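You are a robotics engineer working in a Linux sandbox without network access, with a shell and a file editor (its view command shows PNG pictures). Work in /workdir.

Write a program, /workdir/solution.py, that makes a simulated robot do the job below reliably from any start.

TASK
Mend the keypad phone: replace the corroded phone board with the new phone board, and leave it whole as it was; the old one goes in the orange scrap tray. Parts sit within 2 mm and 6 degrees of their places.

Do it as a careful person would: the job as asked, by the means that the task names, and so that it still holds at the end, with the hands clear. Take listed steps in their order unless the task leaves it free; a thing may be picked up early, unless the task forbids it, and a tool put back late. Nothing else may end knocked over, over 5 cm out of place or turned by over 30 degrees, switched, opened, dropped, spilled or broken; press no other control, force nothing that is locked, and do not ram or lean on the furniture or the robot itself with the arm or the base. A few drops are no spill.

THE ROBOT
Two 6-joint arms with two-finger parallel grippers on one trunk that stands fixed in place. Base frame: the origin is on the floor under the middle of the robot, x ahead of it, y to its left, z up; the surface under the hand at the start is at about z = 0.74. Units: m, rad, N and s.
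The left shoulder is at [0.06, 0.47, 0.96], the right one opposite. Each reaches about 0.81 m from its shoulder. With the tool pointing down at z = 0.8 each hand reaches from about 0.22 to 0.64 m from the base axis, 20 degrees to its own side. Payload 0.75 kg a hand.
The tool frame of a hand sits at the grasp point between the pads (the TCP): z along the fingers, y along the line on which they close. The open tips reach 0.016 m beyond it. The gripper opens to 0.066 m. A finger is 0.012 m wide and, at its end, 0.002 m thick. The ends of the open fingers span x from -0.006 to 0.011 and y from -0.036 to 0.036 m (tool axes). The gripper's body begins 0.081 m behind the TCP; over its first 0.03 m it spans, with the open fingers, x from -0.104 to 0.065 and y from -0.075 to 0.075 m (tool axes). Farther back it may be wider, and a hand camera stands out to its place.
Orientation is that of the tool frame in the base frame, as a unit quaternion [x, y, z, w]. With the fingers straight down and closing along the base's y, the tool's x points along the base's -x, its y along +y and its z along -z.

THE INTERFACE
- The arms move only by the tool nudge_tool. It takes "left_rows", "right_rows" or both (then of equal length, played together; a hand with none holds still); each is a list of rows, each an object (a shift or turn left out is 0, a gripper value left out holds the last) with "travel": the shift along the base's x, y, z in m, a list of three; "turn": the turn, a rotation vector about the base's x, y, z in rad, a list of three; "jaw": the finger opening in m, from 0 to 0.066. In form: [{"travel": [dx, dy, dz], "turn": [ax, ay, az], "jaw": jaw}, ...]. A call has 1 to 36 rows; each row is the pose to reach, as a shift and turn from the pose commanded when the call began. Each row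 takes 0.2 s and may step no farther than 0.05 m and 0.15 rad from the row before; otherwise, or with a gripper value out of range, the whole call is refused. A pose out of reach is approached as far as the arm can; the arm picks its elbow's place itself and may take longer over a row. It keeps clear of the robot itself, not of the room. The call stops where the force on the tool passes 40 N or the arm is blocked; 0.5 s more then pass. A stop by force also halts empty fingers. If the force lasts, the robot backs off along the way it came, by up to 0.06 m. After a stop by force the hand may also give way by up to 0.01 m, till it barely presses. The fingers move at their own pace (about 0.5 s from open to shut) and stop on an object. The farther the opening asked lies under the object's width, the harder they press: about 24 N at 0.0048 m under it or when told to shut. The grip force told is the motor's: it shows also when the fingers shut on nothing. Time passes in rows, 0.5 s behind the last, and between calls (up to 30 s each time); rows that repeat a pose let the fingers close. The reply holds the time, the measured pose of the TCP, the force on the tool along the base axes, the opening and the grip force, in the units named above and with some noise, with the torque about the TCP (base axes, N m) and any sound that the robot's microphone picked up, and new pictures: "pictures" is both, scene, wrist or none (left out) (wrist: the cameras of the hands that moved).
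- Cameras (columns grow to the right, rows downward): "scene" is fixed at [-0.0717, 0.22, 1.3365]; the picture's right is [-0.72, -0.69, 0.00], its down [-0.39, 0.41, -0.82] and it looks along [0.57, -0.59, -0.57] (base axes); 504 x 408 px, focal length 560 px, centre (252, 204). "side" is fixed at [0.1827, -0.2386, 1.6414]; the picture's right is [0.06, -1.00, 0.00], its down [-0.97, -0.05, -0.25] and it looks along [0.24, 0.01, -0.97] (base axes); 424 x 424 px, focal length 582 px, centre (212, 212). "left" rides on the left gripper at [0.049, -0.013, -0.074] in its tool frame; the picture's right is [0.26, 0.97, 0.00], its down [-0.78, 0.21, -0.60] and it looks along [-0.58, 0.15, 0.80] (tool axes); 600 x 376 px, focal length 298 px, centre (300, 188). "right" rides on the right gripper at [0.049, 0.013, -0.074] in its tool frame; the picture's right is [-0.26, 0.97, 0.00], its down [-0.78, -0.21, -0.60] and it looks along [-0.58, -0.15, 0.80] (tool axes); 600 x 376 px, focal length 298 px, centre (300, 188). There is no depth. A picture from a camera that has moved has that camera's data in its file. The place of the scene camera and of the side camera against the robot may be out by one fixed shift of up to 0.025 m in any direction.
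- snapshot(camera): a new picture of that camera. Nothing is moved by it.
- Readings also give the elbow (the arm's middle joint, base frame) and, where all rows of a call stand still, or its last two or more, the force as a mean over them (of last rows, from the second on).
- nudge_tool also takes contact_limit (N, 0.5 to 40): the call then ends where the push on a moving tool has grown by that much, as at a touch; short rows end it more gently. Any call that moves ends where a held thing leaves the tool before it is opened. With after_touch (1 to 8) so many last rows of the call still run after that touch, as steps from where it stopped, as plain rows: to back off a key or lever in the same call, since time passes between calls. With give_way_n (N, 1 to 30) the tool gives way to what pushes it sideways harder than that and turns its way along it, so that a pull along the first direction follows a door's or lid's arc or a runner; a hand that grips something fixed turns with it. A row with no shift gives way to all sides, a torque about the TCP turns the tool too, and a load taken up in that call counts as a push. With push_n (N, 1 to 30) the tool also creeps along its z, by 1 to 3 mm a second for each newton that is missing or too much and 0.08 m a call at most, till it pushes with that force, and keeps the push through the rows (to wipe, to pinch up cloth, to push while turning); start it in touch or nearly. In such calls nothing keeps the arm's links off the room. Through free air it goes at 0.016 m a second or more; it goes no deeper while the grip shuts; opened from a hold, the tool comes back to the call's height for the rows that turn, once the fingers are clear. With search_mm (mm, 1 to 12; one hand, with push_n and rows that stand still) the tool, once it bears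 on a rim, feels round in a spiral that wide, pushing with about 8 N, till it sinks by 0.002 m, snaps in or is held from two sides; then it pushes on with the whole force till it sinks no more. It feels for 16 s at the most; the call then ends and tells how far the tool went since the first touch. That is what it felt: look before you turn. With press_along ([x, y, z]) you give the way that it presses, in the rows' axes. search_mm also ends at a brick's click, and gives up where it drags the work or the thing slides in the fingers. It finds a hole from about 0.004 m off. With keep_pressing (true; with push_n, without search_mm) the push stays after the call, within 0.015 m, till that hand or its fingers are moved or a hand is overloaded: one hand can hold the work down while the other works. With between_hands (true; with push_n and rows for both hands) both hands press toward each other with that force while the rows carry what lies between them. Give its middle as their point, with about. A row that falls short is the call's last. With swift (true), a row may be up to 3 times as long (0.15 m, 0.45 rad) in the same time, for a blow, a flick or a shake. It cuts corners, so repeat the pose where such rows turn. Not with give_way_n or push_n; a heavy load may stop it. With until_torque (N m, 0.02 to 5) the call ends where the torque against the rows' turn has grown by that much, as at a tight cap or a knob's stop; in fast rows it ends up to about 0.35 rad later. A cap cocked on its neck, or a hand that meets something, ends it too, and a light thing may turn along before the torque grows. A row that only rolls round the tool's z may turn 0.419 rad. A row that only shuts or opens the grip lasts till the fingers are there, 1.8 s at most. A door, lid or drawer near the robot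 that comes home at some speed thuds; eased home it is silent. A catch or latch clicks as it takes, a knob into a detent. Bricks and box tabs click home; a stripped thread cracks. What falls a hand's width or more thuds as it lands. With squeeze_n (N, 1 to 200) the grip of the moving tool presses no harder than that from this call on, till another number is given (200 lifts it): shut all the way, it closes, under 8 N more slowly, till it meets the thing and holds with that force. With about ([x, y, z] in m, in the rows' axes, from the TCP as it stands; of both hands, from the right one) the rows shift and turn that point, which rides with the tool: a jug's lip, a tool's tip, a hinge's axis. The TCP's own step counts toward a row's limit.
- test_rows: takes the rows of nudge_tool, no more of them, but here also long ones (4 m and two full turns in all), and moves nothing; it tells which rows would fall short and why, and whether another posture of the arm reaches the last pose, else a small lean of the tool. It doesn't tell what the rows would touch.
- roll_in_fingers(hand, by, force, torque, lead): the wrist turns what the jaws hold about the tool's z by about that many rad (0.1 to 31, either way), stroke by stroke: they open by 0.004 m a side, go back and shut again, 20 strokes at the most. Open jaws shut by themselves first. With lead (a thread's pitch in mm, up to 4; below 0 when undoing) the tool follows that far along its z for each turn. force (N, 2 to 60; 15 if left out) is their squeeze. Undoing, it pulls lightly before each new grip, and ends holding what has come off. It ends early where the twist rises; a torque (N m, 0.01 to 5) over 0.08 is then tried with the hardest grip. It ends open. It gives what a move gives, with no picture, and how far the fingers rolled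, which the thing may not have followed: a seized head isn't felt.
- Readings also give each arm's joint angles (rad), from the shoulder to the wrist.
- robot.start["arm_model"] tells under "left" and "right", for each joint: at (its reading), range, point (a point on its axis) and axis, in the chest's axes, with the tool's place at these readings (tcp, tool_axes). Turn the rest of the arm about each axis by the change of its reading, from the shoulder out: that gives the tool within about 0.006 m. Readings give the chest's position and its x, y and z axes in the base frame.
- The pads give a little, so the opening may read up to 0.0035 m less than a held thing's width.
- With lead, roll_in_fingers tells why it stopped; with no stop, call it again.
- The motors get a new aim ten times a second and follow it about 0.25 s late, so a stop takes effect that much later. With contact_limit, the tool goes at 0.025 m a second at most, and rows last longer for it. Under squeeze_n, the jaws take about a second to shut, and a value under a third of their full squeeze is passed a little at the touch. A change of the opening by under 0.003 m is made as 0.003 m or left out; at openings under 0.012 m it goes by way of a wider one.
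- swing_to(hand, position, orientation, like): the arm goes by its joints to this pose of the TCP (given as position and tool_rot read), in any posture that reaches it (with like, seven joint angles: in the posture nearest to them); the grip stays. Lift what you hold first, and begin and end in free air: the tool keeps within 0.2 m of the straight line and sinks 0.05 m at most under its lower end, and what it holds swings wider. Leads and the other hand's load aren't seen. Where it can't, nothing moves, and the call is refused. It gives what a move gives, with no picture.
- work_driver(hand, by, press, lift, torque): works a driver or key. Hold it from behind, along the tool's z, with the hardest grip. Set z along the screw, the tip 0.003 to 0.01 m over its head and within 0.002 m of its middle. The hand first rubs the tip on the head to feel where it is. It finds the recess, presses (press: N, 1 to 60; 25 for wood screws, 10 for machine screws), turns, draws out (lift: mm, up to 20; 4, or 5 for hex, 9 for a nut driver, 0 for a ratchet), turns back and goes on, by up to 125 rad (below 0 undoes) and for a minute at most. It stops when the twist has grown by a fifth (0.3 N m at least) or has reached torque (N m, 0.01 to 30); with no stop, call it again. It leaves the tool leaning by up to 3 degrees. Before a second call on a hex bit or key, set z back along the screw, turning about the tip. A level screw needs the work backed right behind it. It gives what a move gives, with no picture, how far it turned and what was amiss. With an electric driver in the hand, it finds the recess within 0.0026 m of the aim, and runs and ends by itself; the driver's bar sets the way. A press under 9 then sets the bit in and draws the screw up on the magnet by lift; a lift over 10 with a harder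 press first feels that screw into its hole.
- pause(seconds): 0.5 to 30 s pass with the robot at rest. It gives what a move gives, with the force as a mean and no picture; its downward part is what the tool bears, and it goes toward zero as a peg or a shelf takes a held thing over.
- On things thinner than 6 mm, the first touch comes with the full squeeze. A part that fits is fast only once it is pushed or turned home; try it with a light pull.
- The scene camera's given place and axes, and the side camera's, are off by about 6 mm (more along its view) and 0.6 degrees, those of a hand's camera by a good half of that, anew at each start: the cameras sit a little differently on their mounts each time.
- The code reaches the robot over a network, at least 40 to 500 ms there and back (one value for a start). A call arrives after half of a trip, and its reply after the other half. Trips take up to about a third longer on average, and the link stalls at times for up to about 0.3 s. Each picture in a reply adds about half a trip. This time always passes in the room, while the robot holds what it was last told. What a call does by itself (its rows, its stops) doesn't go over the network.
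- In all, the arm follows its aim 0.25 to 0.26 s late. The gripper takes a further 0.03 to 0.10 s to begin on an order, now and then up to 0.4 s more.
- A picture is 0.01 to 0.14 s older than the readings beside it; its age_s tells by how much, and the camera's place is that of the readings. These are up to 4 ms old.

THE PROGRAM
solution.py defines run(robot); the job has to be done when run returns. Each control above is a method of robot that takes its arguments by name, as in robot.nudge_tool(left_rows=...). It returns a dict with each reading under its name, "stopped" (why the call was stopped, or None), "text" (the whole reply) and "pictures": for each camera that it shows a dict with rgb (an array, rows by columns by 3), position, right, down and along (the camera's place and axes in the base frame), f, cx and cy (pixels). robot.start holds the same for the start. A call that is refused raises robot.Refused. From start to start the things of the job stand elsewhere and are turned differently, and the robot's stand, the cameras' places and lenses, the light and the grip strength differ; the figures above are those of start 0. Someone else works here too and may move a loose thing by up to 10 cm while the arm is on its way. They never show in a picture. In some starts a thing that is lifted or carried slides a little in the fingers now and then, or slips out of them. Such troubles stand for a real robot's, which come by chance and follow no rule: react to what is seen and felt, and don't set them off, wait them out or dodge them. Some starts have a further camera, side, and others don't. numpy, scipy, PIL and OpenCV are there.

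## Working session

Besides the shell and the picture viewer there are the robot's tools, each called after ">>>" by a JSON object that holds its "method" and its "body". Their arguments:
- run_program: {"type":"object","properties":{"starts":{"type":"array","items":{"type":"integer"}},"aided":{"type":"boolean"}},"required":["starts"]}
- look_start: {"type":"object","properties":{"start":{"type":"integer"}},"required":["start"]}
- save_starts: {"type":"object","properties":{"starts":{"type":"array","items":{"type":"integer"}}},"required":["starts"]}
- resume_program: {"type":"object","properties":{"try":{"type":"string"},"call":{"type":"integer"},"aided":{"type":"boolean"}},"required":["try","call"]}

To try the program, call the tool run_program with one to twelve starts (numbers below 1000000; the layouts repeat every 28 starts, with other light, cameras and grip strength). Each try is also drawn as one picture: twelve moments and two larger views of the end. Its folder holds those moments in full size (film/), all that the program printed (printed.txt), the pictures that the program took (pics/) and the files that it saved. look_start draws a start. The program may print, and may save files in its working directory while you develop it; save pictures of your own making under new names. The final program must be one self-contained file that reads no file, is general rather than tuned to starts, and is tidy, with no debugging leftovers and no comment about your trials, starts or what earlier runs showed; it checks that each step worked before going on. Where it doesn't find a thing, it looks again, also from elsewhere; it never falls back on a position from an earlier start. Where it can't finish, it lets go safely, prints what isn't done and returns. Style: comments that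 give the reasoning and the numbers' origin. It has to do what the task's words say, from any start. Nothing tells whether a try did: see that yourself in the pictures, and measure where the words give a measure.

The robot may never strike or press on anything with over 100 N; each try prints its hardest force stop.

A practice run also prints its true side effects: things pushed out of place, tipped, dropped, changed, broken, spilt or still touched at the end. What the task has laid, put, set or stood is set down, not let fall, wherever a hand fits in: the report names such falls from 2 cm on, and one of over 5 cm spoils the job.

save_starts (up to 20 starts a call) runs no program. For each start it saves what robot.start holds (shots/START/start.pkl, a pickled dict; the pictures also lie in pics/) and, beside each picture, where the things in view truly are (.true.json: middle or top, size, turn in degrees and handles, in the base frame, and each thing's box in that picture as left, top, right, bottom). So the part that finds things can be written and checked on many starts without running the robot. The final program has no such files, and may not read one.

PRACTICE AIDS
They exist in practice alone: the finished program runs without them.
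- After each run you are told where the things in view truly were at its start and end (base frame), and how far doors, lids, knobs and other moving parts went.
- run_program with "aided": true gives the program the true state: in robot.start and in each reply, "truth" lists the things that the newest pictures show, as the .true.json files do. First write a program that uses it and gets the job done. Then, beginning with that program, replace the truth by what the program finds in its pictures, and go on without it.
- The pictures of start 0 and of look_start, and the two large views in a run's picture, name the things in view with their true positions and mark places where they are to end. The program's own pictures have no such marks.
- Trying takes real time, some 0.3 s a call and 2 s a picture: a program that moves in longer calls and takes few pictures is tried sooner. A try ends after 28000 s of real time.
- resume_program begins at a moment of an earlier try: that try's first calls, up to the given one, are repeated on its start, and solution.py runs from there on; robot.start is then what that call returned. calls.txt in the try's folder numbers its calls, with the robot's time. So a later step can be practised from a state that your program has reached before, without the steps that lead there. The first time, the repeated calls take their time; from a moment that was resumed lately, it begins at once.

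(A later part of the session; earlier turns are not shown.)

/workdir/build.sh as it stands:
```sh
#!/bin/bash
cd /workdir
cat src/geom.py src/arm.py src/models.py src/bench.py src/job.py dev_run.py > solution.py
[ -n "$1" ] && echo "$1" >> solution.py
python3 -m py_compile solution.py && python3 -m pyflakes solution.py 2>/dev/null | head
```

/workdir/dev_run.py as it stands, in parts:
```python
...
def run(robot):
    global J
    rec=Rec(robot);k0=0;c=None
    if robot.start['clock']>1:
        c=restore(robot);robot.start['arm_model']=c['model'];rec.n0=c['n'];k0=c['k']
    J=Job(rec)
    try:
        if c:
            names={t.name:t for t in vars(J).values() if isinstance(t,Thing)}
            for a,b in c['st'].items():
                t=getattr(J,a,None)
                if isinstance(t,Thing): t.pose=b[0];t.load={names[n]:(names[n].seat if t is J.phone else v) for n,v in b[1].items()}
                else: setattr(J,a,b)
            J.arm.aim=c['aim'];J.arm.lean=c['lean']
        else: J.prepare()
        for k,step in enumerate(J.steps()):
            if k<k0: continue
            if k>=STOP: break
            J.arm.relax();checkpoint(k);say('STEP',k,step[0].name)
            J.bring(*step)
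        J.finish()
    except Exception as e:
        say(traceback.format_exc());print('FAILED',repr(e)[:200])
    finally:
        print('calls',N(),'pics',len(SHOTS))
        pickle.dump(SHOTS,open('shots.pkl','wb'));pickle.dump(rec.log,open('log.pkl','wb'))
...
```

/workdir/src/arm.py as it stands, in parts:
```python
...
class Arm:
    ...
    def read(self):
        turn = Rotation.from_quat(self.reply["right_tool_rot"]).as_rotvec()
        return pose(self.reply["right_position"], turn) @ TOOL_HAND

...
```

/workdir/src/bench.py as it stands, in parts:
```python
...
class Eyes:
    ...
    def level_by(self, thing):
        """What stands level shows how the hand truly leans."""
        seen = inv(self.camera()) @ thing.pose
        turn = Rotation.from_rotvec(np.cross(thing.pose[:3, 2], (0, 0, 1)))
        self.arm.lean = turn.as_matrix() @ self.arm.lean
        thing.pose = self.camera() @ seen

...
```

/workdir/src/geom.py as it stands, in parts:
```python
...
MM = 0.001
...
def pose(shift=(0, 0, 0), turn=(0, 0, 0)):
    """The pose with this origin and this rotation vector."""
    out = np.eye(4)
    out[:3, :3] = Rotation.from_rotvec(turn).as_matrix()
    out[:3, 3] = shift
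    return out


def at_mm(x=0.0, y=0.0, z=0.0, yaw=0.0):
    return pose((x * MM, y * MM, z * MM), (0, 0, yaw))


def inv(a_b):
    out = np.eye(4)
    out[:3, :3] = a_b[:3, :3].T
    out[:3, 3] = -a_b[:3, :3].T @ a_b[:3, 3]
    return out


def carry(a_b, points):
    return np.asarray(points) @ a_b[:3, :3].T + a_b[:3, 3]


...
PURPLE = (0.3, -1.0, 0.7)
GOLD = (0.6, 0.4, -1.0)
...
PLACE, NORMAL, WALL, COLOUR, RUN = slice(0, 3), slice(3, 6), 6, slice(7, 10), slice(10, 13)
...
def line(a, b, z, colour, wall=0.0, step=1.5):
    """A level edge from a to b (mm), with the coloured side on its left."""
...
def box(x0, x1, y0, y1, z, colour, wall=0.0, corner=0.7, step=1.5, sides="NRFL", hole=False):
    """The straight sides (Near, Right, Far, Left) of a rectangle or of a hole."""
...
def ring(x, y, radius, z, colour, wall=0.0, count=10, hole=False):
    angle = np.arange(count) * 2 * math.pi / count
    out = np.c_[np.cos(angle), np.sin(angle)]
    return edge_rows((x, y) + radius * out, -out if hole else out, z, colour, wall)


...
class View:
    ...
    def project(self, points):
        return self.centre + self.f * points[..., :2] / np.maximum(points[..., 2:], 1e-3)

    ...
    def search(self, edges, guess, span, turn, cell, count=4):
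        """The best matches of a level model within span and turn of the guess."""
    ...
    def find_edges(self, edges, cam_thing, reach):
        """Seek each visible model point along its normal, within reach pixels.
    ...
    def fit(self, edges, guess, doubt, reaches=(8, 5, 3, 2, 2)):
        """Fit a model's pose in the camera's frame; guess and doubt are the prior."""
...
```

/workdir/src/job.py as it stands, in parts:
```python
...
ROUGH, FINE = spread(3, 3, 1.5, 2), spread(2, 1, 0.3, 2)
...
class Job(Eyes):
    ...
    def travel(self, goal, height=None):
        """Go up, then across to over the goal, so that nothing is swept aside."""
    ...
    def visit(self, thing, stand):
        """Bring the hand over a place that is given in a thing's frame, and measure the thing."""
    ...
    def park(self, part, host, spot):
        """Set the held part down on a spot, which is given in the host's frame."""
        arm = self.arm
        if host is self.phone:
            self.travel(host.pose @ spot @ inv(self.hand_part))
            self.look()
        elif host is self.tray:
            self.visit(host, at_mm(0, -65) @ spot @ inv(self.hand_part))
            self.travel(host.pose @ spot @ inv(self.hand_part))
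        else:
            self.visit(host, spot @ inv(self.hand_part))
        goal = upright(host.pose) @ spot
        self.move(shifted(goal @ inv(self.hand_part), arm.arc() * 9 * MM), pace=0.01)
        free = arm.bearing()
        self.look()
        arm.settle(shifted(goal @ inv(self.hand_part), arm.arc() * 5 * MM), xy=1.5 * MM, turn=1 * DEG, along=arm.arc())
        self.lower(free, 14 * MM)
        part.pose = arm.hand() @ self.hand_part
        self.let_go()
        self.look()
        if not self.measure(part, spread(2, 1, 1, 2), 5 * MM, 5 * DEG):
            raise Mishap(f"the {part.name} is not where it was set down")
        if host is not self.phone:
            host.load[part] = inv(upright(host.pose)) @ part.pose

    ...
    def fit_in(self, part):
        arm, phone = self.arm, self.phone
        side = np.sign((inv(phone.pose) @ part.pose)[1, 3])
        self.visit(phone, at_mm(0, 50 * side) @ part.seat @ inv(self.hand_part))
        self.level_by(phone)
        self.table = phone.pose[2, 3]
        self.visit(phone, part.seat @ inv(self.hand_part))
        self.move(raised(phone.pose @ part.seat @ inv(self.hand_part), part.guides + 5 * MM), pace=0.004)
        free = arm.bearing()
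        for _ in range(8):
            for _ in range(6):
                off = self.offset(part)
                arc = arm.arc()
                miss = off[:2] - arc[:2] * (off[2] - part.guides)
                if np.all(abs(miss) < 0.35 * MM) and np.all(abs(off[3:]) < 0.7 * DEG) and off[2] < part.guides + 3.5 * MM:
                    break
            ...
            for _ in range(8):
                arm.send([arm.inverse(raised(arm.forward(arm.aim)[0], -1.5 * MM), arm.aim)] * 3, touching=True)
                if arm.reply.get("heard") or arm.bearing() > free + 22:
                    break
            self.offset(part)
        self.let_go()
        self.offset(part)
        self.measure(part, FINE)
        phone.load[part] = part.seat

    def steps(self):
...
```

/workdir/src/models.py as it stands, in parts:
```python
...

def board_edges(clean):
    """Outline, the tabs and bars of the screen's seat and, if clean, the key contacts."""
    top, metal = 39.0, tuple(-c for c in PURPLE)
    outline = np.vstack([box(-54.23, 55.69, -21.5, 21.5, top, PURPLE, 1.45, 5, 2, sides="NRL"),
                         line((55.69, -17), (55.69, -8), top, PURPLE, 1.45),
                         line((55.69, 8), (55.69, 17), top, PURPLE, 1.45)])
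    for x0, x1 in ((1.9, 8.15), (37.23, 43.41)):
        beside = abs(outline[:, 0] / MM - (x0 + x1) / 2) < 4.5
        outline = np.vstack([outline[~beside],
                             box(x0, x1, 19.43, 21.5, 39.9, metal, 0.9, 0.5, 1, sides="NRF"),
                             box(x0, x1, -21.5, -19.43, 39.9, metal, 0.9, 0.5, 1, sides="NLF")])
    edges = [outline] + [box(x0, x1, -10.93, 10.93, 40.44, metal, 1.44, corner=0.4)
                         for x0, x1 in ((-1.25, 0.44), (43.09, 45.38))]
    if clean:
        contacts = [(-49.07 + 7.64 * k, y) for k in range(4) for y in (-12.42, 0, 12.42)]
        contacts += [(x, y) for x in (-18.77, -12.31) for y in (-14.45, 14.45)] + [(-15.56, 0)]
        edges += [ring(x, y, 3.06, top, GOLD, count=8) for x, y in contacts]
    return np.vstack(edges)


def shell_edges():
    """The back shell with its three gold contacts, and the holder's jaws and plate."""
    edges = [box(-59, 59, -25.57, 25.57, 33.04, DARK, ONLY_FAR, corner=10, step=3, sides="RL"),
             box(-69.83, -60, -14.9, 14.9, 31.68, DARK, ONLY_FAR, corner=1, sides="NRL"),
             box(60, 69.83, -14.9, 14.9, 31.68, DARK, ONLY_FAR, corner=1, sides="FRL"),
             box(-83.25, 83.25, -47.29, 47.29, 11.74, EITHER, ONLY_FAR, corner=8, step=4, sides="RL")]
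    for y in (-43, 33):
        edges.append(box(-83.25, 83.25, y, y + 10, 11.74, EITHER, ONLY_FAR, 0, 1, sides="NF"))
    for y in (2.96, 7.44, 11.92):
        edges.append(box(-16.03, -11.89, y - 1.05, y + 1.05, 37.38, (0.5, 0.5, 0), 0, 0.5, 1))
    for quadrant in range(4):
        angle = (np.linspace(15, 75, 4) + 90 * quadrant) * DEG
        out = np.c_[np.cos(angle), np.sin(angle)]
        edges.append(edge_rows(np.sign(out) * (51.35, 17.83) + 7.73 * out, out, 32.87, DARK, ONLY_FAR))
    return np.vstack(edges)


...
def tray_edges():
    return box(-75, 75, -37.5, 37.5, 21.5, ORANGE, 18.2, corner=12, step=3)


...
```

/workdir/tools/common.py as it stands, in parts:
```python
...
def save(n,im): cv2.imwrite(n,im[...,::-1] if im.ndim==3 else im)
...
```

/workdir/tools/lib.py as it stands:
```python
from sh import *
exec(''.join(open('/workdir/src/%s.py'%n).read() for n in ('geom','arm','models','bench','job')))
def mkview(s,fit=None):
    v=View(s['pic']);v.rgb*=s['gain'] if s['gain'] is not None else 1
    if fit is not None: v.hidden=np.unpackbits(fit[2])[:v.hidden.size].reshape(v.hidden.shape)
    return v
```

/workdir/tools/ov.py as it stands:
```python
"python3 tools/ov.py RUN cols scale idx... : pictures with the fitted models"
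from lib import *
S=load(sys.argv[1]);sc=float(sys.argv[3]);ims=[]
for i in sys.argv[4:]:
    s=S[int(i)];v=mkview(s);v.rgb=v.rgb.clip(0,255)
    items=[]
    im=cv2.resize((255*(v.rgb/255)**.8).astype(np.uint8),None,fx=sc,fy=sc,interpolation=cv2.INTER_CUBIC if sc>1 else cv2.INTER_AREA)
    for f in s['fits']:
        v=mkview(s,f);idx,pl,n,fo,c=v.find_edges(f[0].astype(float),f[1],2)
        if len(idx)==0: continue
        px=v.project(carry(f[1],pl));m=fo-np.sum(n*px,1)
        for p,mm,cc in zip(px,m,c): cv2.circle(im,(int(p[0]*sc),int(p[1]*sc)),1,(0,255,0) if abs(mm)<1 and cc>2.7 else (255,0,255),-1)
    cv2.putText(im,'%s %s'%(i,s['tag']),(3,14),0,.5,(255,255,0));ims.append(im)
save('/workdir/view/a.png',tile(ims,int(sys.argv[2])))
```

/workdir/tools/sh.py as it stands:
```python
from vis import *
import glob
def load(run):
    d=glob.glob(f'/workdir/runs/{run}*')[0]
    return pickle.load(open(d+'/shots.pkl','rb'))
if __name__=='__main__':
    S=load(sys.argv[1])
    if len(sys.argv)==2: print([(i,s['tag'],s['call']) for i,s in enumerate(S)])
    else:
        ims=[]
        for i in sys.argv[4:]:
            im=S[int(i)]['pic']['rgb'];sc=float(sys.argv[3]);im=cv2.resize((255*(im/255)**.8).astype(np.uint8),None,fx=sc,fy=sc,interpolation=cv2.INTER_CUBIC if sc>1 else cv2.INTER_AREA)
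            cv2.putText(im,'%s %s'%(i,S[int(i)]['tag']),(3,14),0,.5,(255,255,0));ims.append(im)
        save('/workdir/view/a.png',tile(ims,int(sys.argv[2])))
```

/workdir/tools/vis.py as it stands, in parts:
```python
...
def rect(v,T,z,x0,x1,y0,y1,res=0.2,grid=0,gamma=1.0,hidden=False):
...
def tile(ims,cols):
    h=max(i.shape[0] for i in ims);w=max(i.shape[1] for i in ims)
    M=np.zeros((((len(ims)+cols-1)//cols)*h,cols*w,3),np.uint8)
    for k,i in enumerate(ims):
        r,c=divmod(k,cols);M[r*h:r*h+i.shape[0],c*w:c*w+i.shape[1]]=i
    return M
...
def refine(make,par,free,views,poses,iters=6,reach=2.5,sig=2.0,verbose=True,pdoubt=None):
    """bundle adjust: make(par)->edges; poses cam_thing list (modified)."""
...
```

```bash
cd /workdir && cat > tools/o.sh <<'EOF'
#!/bin/bash
# tools/o.sh RUN [from-pattern] : compact log
f=$(ls -d /workdir/runs/$1*/ | head -1)out.txt
sed -n "/${2:-.}/,\$p" $f | sed 's/ sd \[.*//; s/-0\.0/0/g; s/\b0\.0\b/0/g' | grep -v '^  File\|^    [a-z_A-Z.]*(\|^    [~^]\|^    raise\|^    self' | cut -c1-170
EOF
chmod +x tools/o.sh; tools/o.sh 017 | grep -v "move<travel"; python3 tools/ov.py 017_start0 3 1 4 5 6 7 9 11
```

```text
restore /workdir/runs/013_start0/cp4.pkl 0
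CHECKPOINT 4 call 137
STEP 4 old board
  #0 c140 measure<visit<pick phone 241 0.88  d [0.3 1.0 0.1|0.1 -0.4 -0.1] hand [-4.1 0.3 70.1|-0.1 0.3 0.2]
    move c141 move<pick [-0.4 -0.4 -23.1|0.1 -0.2 -0.2] err [0.2 0.4 0.2|0.1 0 0] b 1.4 w 52.2
  #1 c142 measure<sight<pick phone 229 0.82  d [0.1 0 0.4|-0.1 0 0] hand [-4.4 0.3 46.8|0.2 0 0]
  #1 c142 measure<sight<pick old board 122 0.85  d [-0.3 -0.1 -0.2|0 0 0.2] hand [0.4 0.4 10.7|0.2 0 -0.3]
    settle 1 calls [0.4 0.4 2.0|0.2 0 -0.3] -> [-0.2 0.3 0.9|0.1 0.2 -0.3] b 1.3
    move c144 move<pick [0.2 -0.3 -8.1|-0.1 -0.2 0.3] err [0.8 -0.5 -0.7|0 -0.3 0.1] b 0.9 w 52.2
    settle 5 calls [0.8 -0.5 0.8|0 -0.3 0.1] -> [-0.3 -0.7 0.1|0.2 -0.3 0.2] b -0.9
  #2 c151 measure<sight<pick phone 199 0.82  d [-0.2 0.2 0|-0.1 0 0.2] hand [-4.8 -1.0 36.3|0.3 -0.4 0.2]
  #2 c151 measure<sight<pick old board 118 0.82  d [0.2 0 0.1|0 0 -0.1] hand [-0.2 -0.9 0.1|0.4 -0.4 0.1]
    jaws c152 [-0.2 0.7 0.1|0.2 0 0] w 42.3 g 13.7 b 0.2
    move c153 move<pick [0 0 4.0|0 0 0] err [-0.1 0.2 -1.4|0.1 0.2 -0.1] b -1.8 w 42.3
    move c154 move<pick [0.1 -0.2 5.4|-0.1 -0.2 0.1] err [-0.3 -0.2 0|0.1 0.2 0] b -1.5 w 42.3
  #3 c155 check_hold<look<pick old board 85 0.68  d [-0.2 -0.3 -0.4|-0.3 0.1 0] hand [-0.2 0.1 0.6|0.9 -0.5 0]
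  #3 c155 check_hold<look<pick old board 85 0.68  d [-0.3 -0.3 -0.5|-0.3 0.1 0.1] hand [-0.1 0.1 0.7|0.8 -0.6 0]
  #4 c158 check_hold<look<visit old board 87 0.70  d [0.2 0.3 0.4|0.5 -0.2 -0.3] hand [-0.4 -0.2 0.3|0.3 -0.3 0.2]
  #4 c158 check_hold<look<visit old board 87 0.70  d [0.3 0.2 0.6|0.6 -0.3 -0.3] hand [-0.5 -0.1 0.2|0.3 -0.2 0.3]
  #4 c158 measure<visit<park scrap tray 31 1.00  d [-2.8 -4.5 -0.1|0.1 -0.1 -0.4] hand [-1.2 -59.6 58.7|0.8 -0.8 0.5]
    move c160 move<park [2.0 1.5 -43.1|-0.1 0.1 0.1] err [0.4 0.1 0.7|0.2 0 -0.1] b -1.0 w 42.3
  #5 c161 check_hold<look<park old board 102 0.82  d [0.1 -0.1 0.3|-0.2 0.2 0.2] hand [-0.5 0 -0.1|0.5 -0.4 0.1]
    settle 1 calls [0.9 0.5 4.9|0 0.2 0.1] -> [0.2 -0.2 0.8|0.1 0.3 0.1] b 0.5
    sink c163 1.5 [-0.3 -0.5 -1.7|0 0.1 -0.2] b 0.5 [-0.82 -0.81  0.82]
    jaws c165 [0.7 0 0.3|0.1 -0.2 0] w 51.2 g 0 b -0.5
    move c166 move<let_go<park [0 0 12.7|0 0 0] err [-0.3 -1.3 -1.5|-0.6 0.2 0.1] b -1.3 w 51.2
  #6 c167 measure<park old board 118 0.83  d [-0.5 -0.6 -1.2|-0.1 0 -0.2] hand [-0.3 -1.7 12.6|-0.2 -0.3 0.4]
CHECKPOINT 5 call 168
STEP 5 new board
  #7 c171 measure<visit<pick new board 230 0.85  d [4.0 -2.6 -0.4|0 0.3 0] hand [-2.0 0.9 56.5|0 -0.3 -0.6]
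    move c172 move<pick [1.8 -0.8 -45.8|0 0.3 0.6] err [-1.2 0.4 0.2|0 -0.1 0.4] b 0.8 w 51.2
  #8 c173 measure<sight<pick new board 245 0.88  d [0 0.3 -0.3|0 0 0.1] hand [-1.3 0.2 11.1|0 -0.2 0.3]
    settle 2 calls [-1.2 0.1 2.5|0 -0.2 0.3] -> [-0.9 0 0.3|0.2 0.2 0] b -0.8
    move c176 move<pick [0.9 0 -7.5|-0.2 -0.2 0] err [1.1 0.1 0.5|0.1 -0.4 0] b -0.1 w 51.2
    settle 9 calls [1.1 0.1 2.0|0.1 -0.4 0] -> [-0.2 -0.5 0.1|0.4 -0.4 0.3] b -0.4
  #9 c187 measure<sight<pick new board 247 0.88  d [0.1 -0.3 0.1|0 -0.1 0] hand [-0.2 -0.2 0.1|0.4 -0.3 0.3]
    jaws c188 [0.3 0.1 0.2|0.1 0 0] w 42.3 g 13.9 b -0.4
    move c189 move<pick [0 0 4.0|0 0 0] err [0.3 0.4 -0.3|0 -0.1 0] b -1.4 w 42.3
    move c190 move<pick [-0.3 -0.4 4.3|0 0.1 0] err [1.2 1.0 0.6|0.2 -0.3 0] b -0.4 w 42.3
  #10 c191 check_hold<look<pick new board 231 0.89  d [0.1 -0.1 0.3|-0.5 -0.1 0] hand [0 0 0|1.0 -0.3 0.3]
  #11 c194 check_hold<look<visit new board 209 0.80  d [0.1 0 0.2|-0.2 -0.1 0] hand [-0.2 0 -0.2|1.2 -0.2 0.3]
  #11 c194 measure<visit<fit_in phone 21 0.91 BAD d [1.2 0.6 0.2|-0.4 -0.7 1.1] hand [-2.6 48.5 53.9|1.5 0.1 -0.9]
Traceback (most recent call last):
<run_path>.Mishap: the phone is not found
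```

View /workdir/view/a.png

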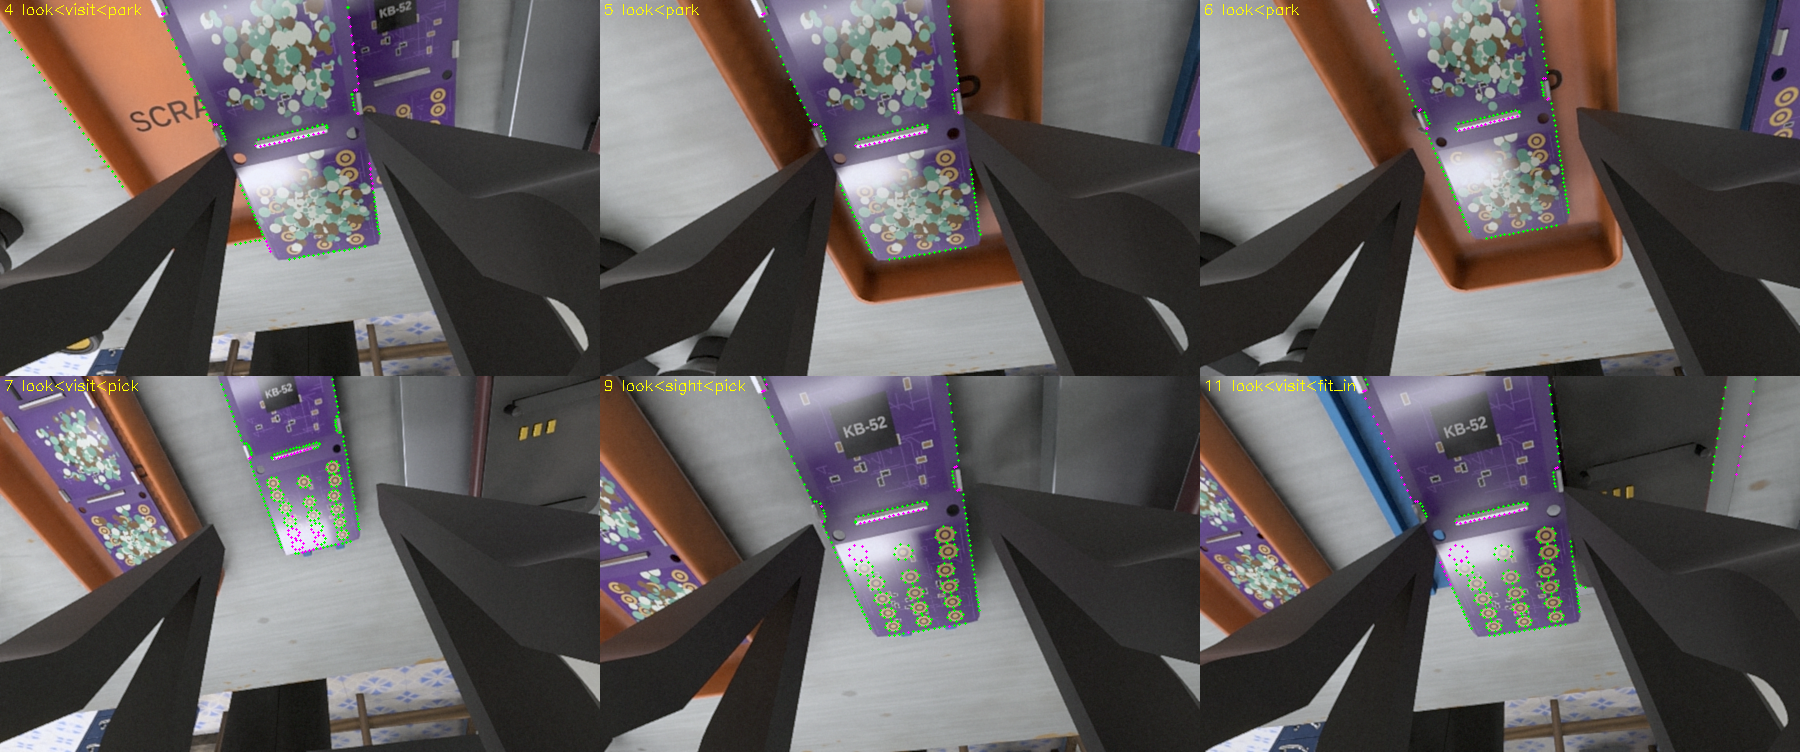

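```bash
cd /workdir && cat > tools/e26.py <<'EOF'
from lib import *
S=load('017_start0');ims=[]
for i,k in ((3,0),(9,0),(7,0)):
    s=S[i];f=s['fits'][k];v=mkview(s,f);T=f[1]@inv(at_mm(-4.5,0,36.3))
    im=rect(v,T,39,-12,50,-27,27,res=0.09,grid=5)
    idx,pl,n,fo,c=v.find_edges(f[0].astype(float),f[1],2);px=v.project(carry(f[1],pl));m=fo-np.sum(n*px,1)
    eye=inv(T)[:3,3];P=carry(at_mm(-4.5,0,36.3),pl);P=eye+(P-eye)*((eye[2]-.039)/(eye[2]-P[:,2:]))
    for p,mm,cc in zip(P/MM,m,c): cv2.circle(im,(int((27-p[1])/.09),int((50-p[0])/.09)),2,(0,255,0) if abs(mm)<1 and cc>2.7 else (255,0,0),-1)
    ims.append(im)
save('view/a.png',tile(ims,3))
EOF
python3 tools/e26.py
```

```text
(no output)
```

View /workdir/view/a.png

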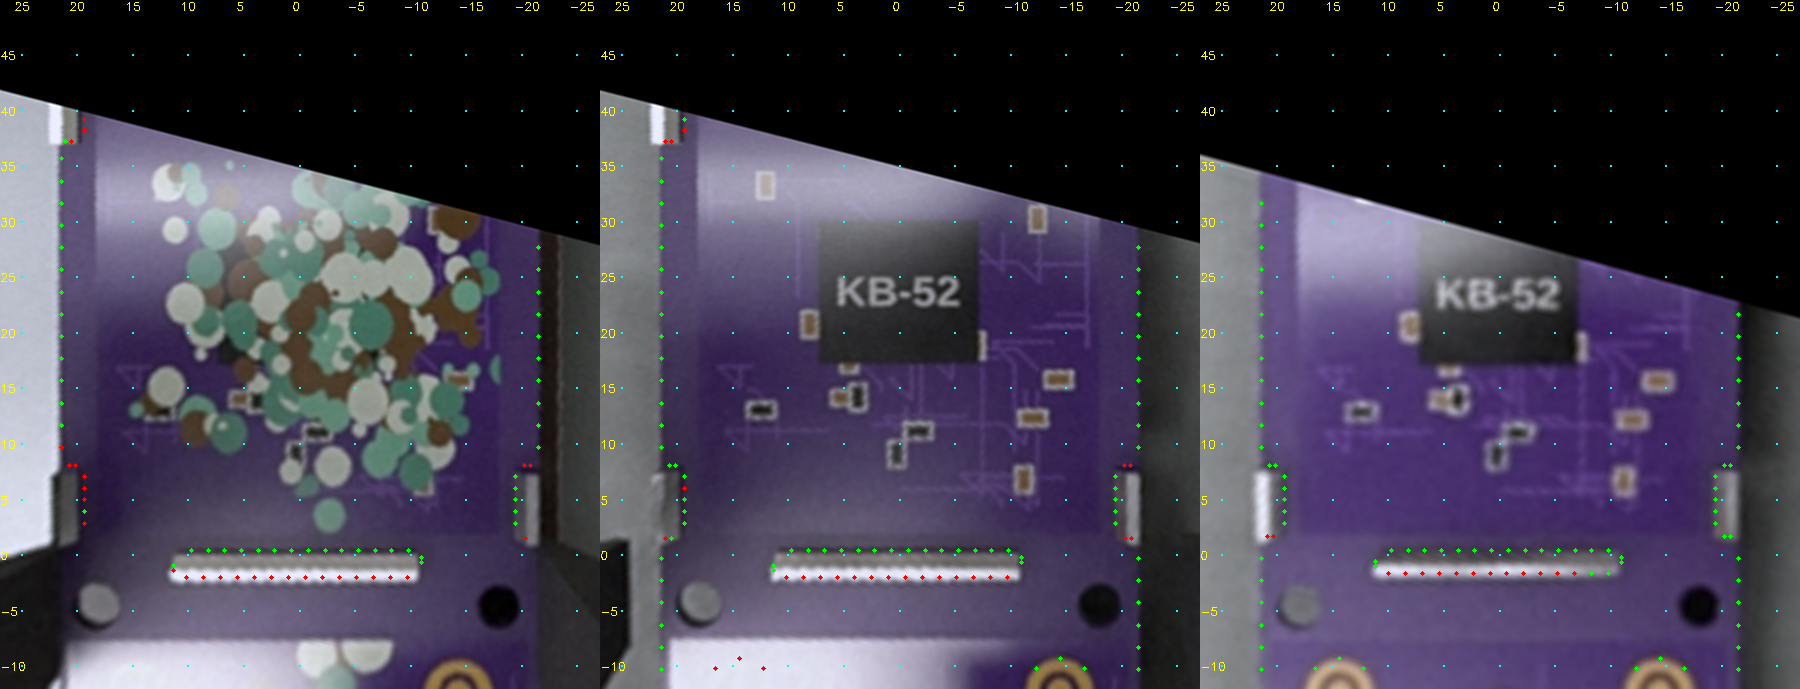

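```bash
cd /workdir && cat > tools/e27.py <<'EOF'
from lib import *
def board(p,clean):
    top, metal = 39.0, tuple(-c for c in PURPLE)
    outline = np.vstack([box(p['x0'], p['x1'], -p['w'], p['w'], top, PURPLE, p['th'], 5, 2, sides="NRL"),
                         line((p['x1'], -17), (p['x1'], -8), top, PURPLE, p['th'],1),
                         line((p['x1'], 8), (p['x1'], 17), top, PURPLE, p['th'],1)])
    edges=[]
    for x in (4.8,40.2):
        outline=outline[abs(outline[:,0]/MM-x)>4.5]
        edges+=[line((x-2.5,p['t']),(x+2.5,p['t']),top,metal,step=1.2),line((x+2.5,-p['t']),(x-2.5,-p['t']),top,metal,step=1.2)]
    edges+=[outline]+[box(a,b,-10.93,10.93,41,metal,2,corner=0.6,sides='NF') for a,b in ((p['a0'],p['a1']),(p['b0'],p['b1']))]
    edges+=[ring(p['hx'],y,p['hr'],top,PURPLE,p['th'],8,True) for y in (-18,18)]
    if clean:
        contacts = [(p['c0'] + p['dc'] * k, y) for k in range(4) for y in (-p['cy'], 0, p['cy'])]
        contacts += [(x+p['c0']+49.07, y) for x in (-18.77, -12.31) for y in (-14.45, 14.45)] + [(-15.56+p['c0']+49.07, 0)]
        edges += [ring(x, y, p['cr'], top, GOLD, count=8) for x, y in contacts]
    return np.vstack(edges)
par=dict(x0=-54.23,x1=55.69,w=21.5,th=1.45,t=19.35,a0=-1.4,a1=.4,b0=43.6,b1=45.3,hx=-4.5,hr=1.75,c0=-49.07,dc=7.64,cy=12.42,cr=3.06)
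S=load('017_start0');V=[];T=[];M=[]
mo=lambda p:board(p,False);mn=lambda p:board(p,True)
for i in (3,4,5,6,7,8,9,10,11):
    s=S[i];f=s['fits'][0];V.append(mkview(s,f));T.append(f[1]@inv(at_mm(-4.5,0,36.3)));M.append(mo if i<7 else mn)
NP=S[7]['hand']@S[7]['hand_cam']@T[4]
# the new board as seen from other places, flipped
for run,idx in (('013_start0',(0,1,2,7,8,9,14)),):
    S2=load(run)
    for i in idx:
        s=S2[i];v=mkview(s,s['fits'][0]);g=inv(s['hand']@s['hand_cam'])@NP
        f=max((v.fit(mn(par),st,ROUGH) for st in v.search(mn(par),g,.012,.05,.001)),key=lambda f:f.hits);print(i,f.hits,round(f.share,2))
        if f.hits>60: V.append(v);T.append(f.pose);M.append(mn)
q=refine(M,par,['x0','x1','th','t','a0','a1','b0','b1','hr','c0','dc','cy','cr'],V,T,iters=8)
for v,t,m in zip(V,T,M):
    f=v.fit(m(q),t,FINE);print(f.hits,round(f.share,2),end='; ')
EOF
python3 tools/e27.py
```

```text
0 71 0.96
1 64 1.0
2 61 1.0
7 130 0.96
8 87 0.99
9 79 1.0
14 186 0.89
rms px 0.34 x0=-53.72(0.13) x1=55.87(0.50) th=1.89(0.18) t=19.45(0.05) a0=-1.29(0.09) a1=0.95(0.08) b0=43.49(0.41) b1=45.65(0.43) hr=2.12(0.06) c0=-48.64(0.09) dc=7.65(0.02) cy=12.39(0.04) cr=3.01(0.02)
98 0.78; 100 0.8; 115 0.93; 136 0.96; 243 0.89; 262 0.95; 264 0.95; 244 0.93; 218 0.84; 73 1.0; 64 1.0; 57 0.93; 130 0.96; 87 0.99; 77 0.95; 200 0.95; 
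```

```bash
cd /workdir && sed -i "s/top,PURPLE,p\['th'\],8,True)/top,PURPLE,0,8,True)/" tools/e27.py && python3 tools/e27.py | tail -2
```

```text
rms px 0.314 x0=-54.12(0.12) x1=55.88(0.50) th=2.14(0.18) t=19.48(0.05) a0=-1.67(0.07) a1=0.56(0.06) b0=43.41(0.40) b1=45.59(0.42) hr=1.83(0.04) c0=-49.04(0.08) dc=7.65(0.02) cy=12.39(0.04) cr=3.01(0.02)
103 0.84; 100 0.81; 118 0.95; 137 0.96; 242 0.89; 267 0.97; 267 0.96; 246 0.95; 217 0.83; 73 1.0; 63 0.98; 59 0.97; 133 0.98; 87 0.99; 78 0.95; 202 0.96; 
```

```bash
cd /workdir && python3 - <<'EOF'
s=open('src/models.py').read()
a=s.index('def board_edges');b=s.index('def shell_edges')
s=s[:a]+'''def board_edges(clean):
    """Outline, pin holes, the guides of the screen and, if clean, the key contacts."""
    top, metal = 39.0, tuple(-c for c in PURPLE)
    outline = box(-54.15, 55.8, -21.5, 21.5, top, PURPLE, 2, corner=5, step=2, sides="NRL")
    edges = [line((55.8, y), (55.8, y + 9), top, PURPLE, 2) for y in (-17, 8)]
    for x in (4.8, 40.2):
        outline = outline[abs(outline[:, 0] / MM - x) > 4.5]
        edges += [line((x - 2.5 * side, 19.45 * side), (x + 2.5 * side, 19.45 * side), top, metal)
                  for side in (1, -1)]
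    edges += [box(x, x + 2.2, -10.9, 10.9, 41, metal, 2, sides="NF") for x in (-1.65, 43.35)]
    edges += [ring(-4.5, y, 1.83, top, PURPLE, count=8, hole=True) for y in (-18, 18)]
    if clean:
        contacts = [(-49.05 + 7.65 * k, y) for k in range(4) for y in (-12.4, 0, 12.4)]
        contacts += [(x, y) for x in (-18.75, -12.3) for y in (-14.45, 14.45)] + [(-15.55, 0)]
        edges += [ring(x, y, 3.02, top, GOLD, count=8) for x, y in contacts]
    return np.vstack([outline, *edges])


'''+s[b:]
s=s.replace("ORANGE, 18.2, corner=12, step=3","ORANGE, 18.2, corner=9, step=1.5")
s=s.replace('corner=10, step=3, sides="RL"','corner=10, step=2, sides="RL"').replace('corner=8, step=4, sides="RL"','corner=8, step=2, sides="RL"')
open('src/models.py','w').write(s)
s=open('src/job.py').read()
s=s.replace("self.visit(host, at_mm(0, -65) @ spot @ inv(self.hand_part))","self.visit(host, spot @ inv(self.hand_part) @ at_mm(-25))")
s=s.replace('''        side = np.sign((inv(phone.pose) @ part.pose)[1, 3])
        self.visit(phone, at_mm(0, 50 * side) @ part.seat @ inv(self.hand_part))
        self.level_by(phone)
        self.table = phone.pose[2, 3]
        self.visit(phone, part.seat @ inv(self.hand_part))
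''','''        self.visit(phone, part.seat @ inv(self.hand_part) @ at_mm(-25 * (part is self.new)))
        self.level_by(phone)
        self.table = phone.pose[2, 3]
        if part is self.new:
            self.travel(phone.pose @ part.seat @ inv(self.hand_part))
''')
s=s.replace('''        phone.load[part] = part.seat
''','''        phone.load[part] = part.seat if part is self.new else inv(phone.pose) @ part.pose
''')
open('src/job.py','w').write(s)
EOF
sed -i 's/t.load={names\[n\]:(names\[n\].seat if t is J.phone else v) for n,v in b\[1\].items()}/t.load={names[n]:(names[n].seat if t is J.phone and k0<6 else v) for n,v in b[1].items()}/' dev_run.py
./build.sh
```

```text
(no output)
```

>>> {"method": "resume_program", "body": {"try": "013_start0", "call": 136}}

```text
start 0: the program ran to its end; ended at 468 s after 267 calls; force stops 0; side effects: kp board is still touched; picture: runs/018_start0/film.png
truly, at the start (base frame, m): new phone board middle [0.441, -0.15, 0.755], turned -89.0 degrees; small phone screen middle [0.467, -0.245, 0.782], turned -90.0 degrees; black keypad middle [0.418, -0.245, 0.783], turned -90.0 degrees; red front cover middle [0.445, -0.245, 0.78], turned -90.0 degrees; scrap top [0.445, -0.05, 0.744], turned -90.0 degrees; woofer middle [0.315, 0.105, 0.756], turned -90.0 degrees; woofer middle [0.405, 0.105, 0.756], turned -90.0 degrees; orange scrap tray middle [0.445, -0.05, 0.751], turned -90.0 degrees; tweeter middle [0.49, 0.105, 0.752], turned -90.0 degrees; blue board rest middle [0.44, -0.15, 0.746], turned -89.0 degrees; grey front panel middle [0.405, 0.197, 0.748], turned -90.0 degrees; grey parts rest middle [0.43, -0.35, 0.746], turned -90.0 degrees; phone holder middle [0.445, -0.245, 0.762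], turned -90.0 degrees; green parts rest middle [0.43, -0.425, 0.746], turned -90.0 degrees; phone leaflet middle [0.625, -0.274, 0.887], turned -88.0 degrees; brown speaker cabinet middle [0.405, 0.3, 0.771], turned -90.0 degrees
truly, at the end (base frame, m): new phone board middle [0.444, -0.247, 0.784], turned -89.0 degrees; small phone screen middle [0.459, -0.35, 0.754], turned -90.0 degrees; earpiece middle [0.342, -0.291, 0.742], turned -90.0 degrees; black keypad middle [0.38, -0.351, 0.756], turned -90.0 degrees; red front cover middle [0.418, -0.425, 0.758], turned -91.0 degrees; corroded phone board middle [0.447, -0.049, 0.747], turned -90.0 degrees; scrap top [0.445, -0.05, 0.744], turned -90.0 degrees; phone holder middle [0.445, -0.245, 0.762], turned -90.0 degrees; blue board rest middle [0.44, -0.15, 0.746], turned -89.0 degrees; grey parts rest middle [0.43, -0.35, 0.746], turned -90.0 degrees; phone leaflet middle [0.625, -0.274, 0.887], turned -88.0 degrees; green parts rest middle [0.43, -0.425, 0.746], turned -90.0 degrees; orange scrap tray middle [0.445, -0.05, 0.751], turned -90.0 degrees; woofer middle [0.315, 0.105, 0.756], turned -90.0 degrees; brown speaker cabinet middle [0.405, 0.3, 0.771], turned -90.0 degrees; grey front panel middle [0.405, 0.197, 0.748], turned -90.0 degrees
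FAILED Mishap('the new board does not go into its seat')
calls 403 pics 47
```

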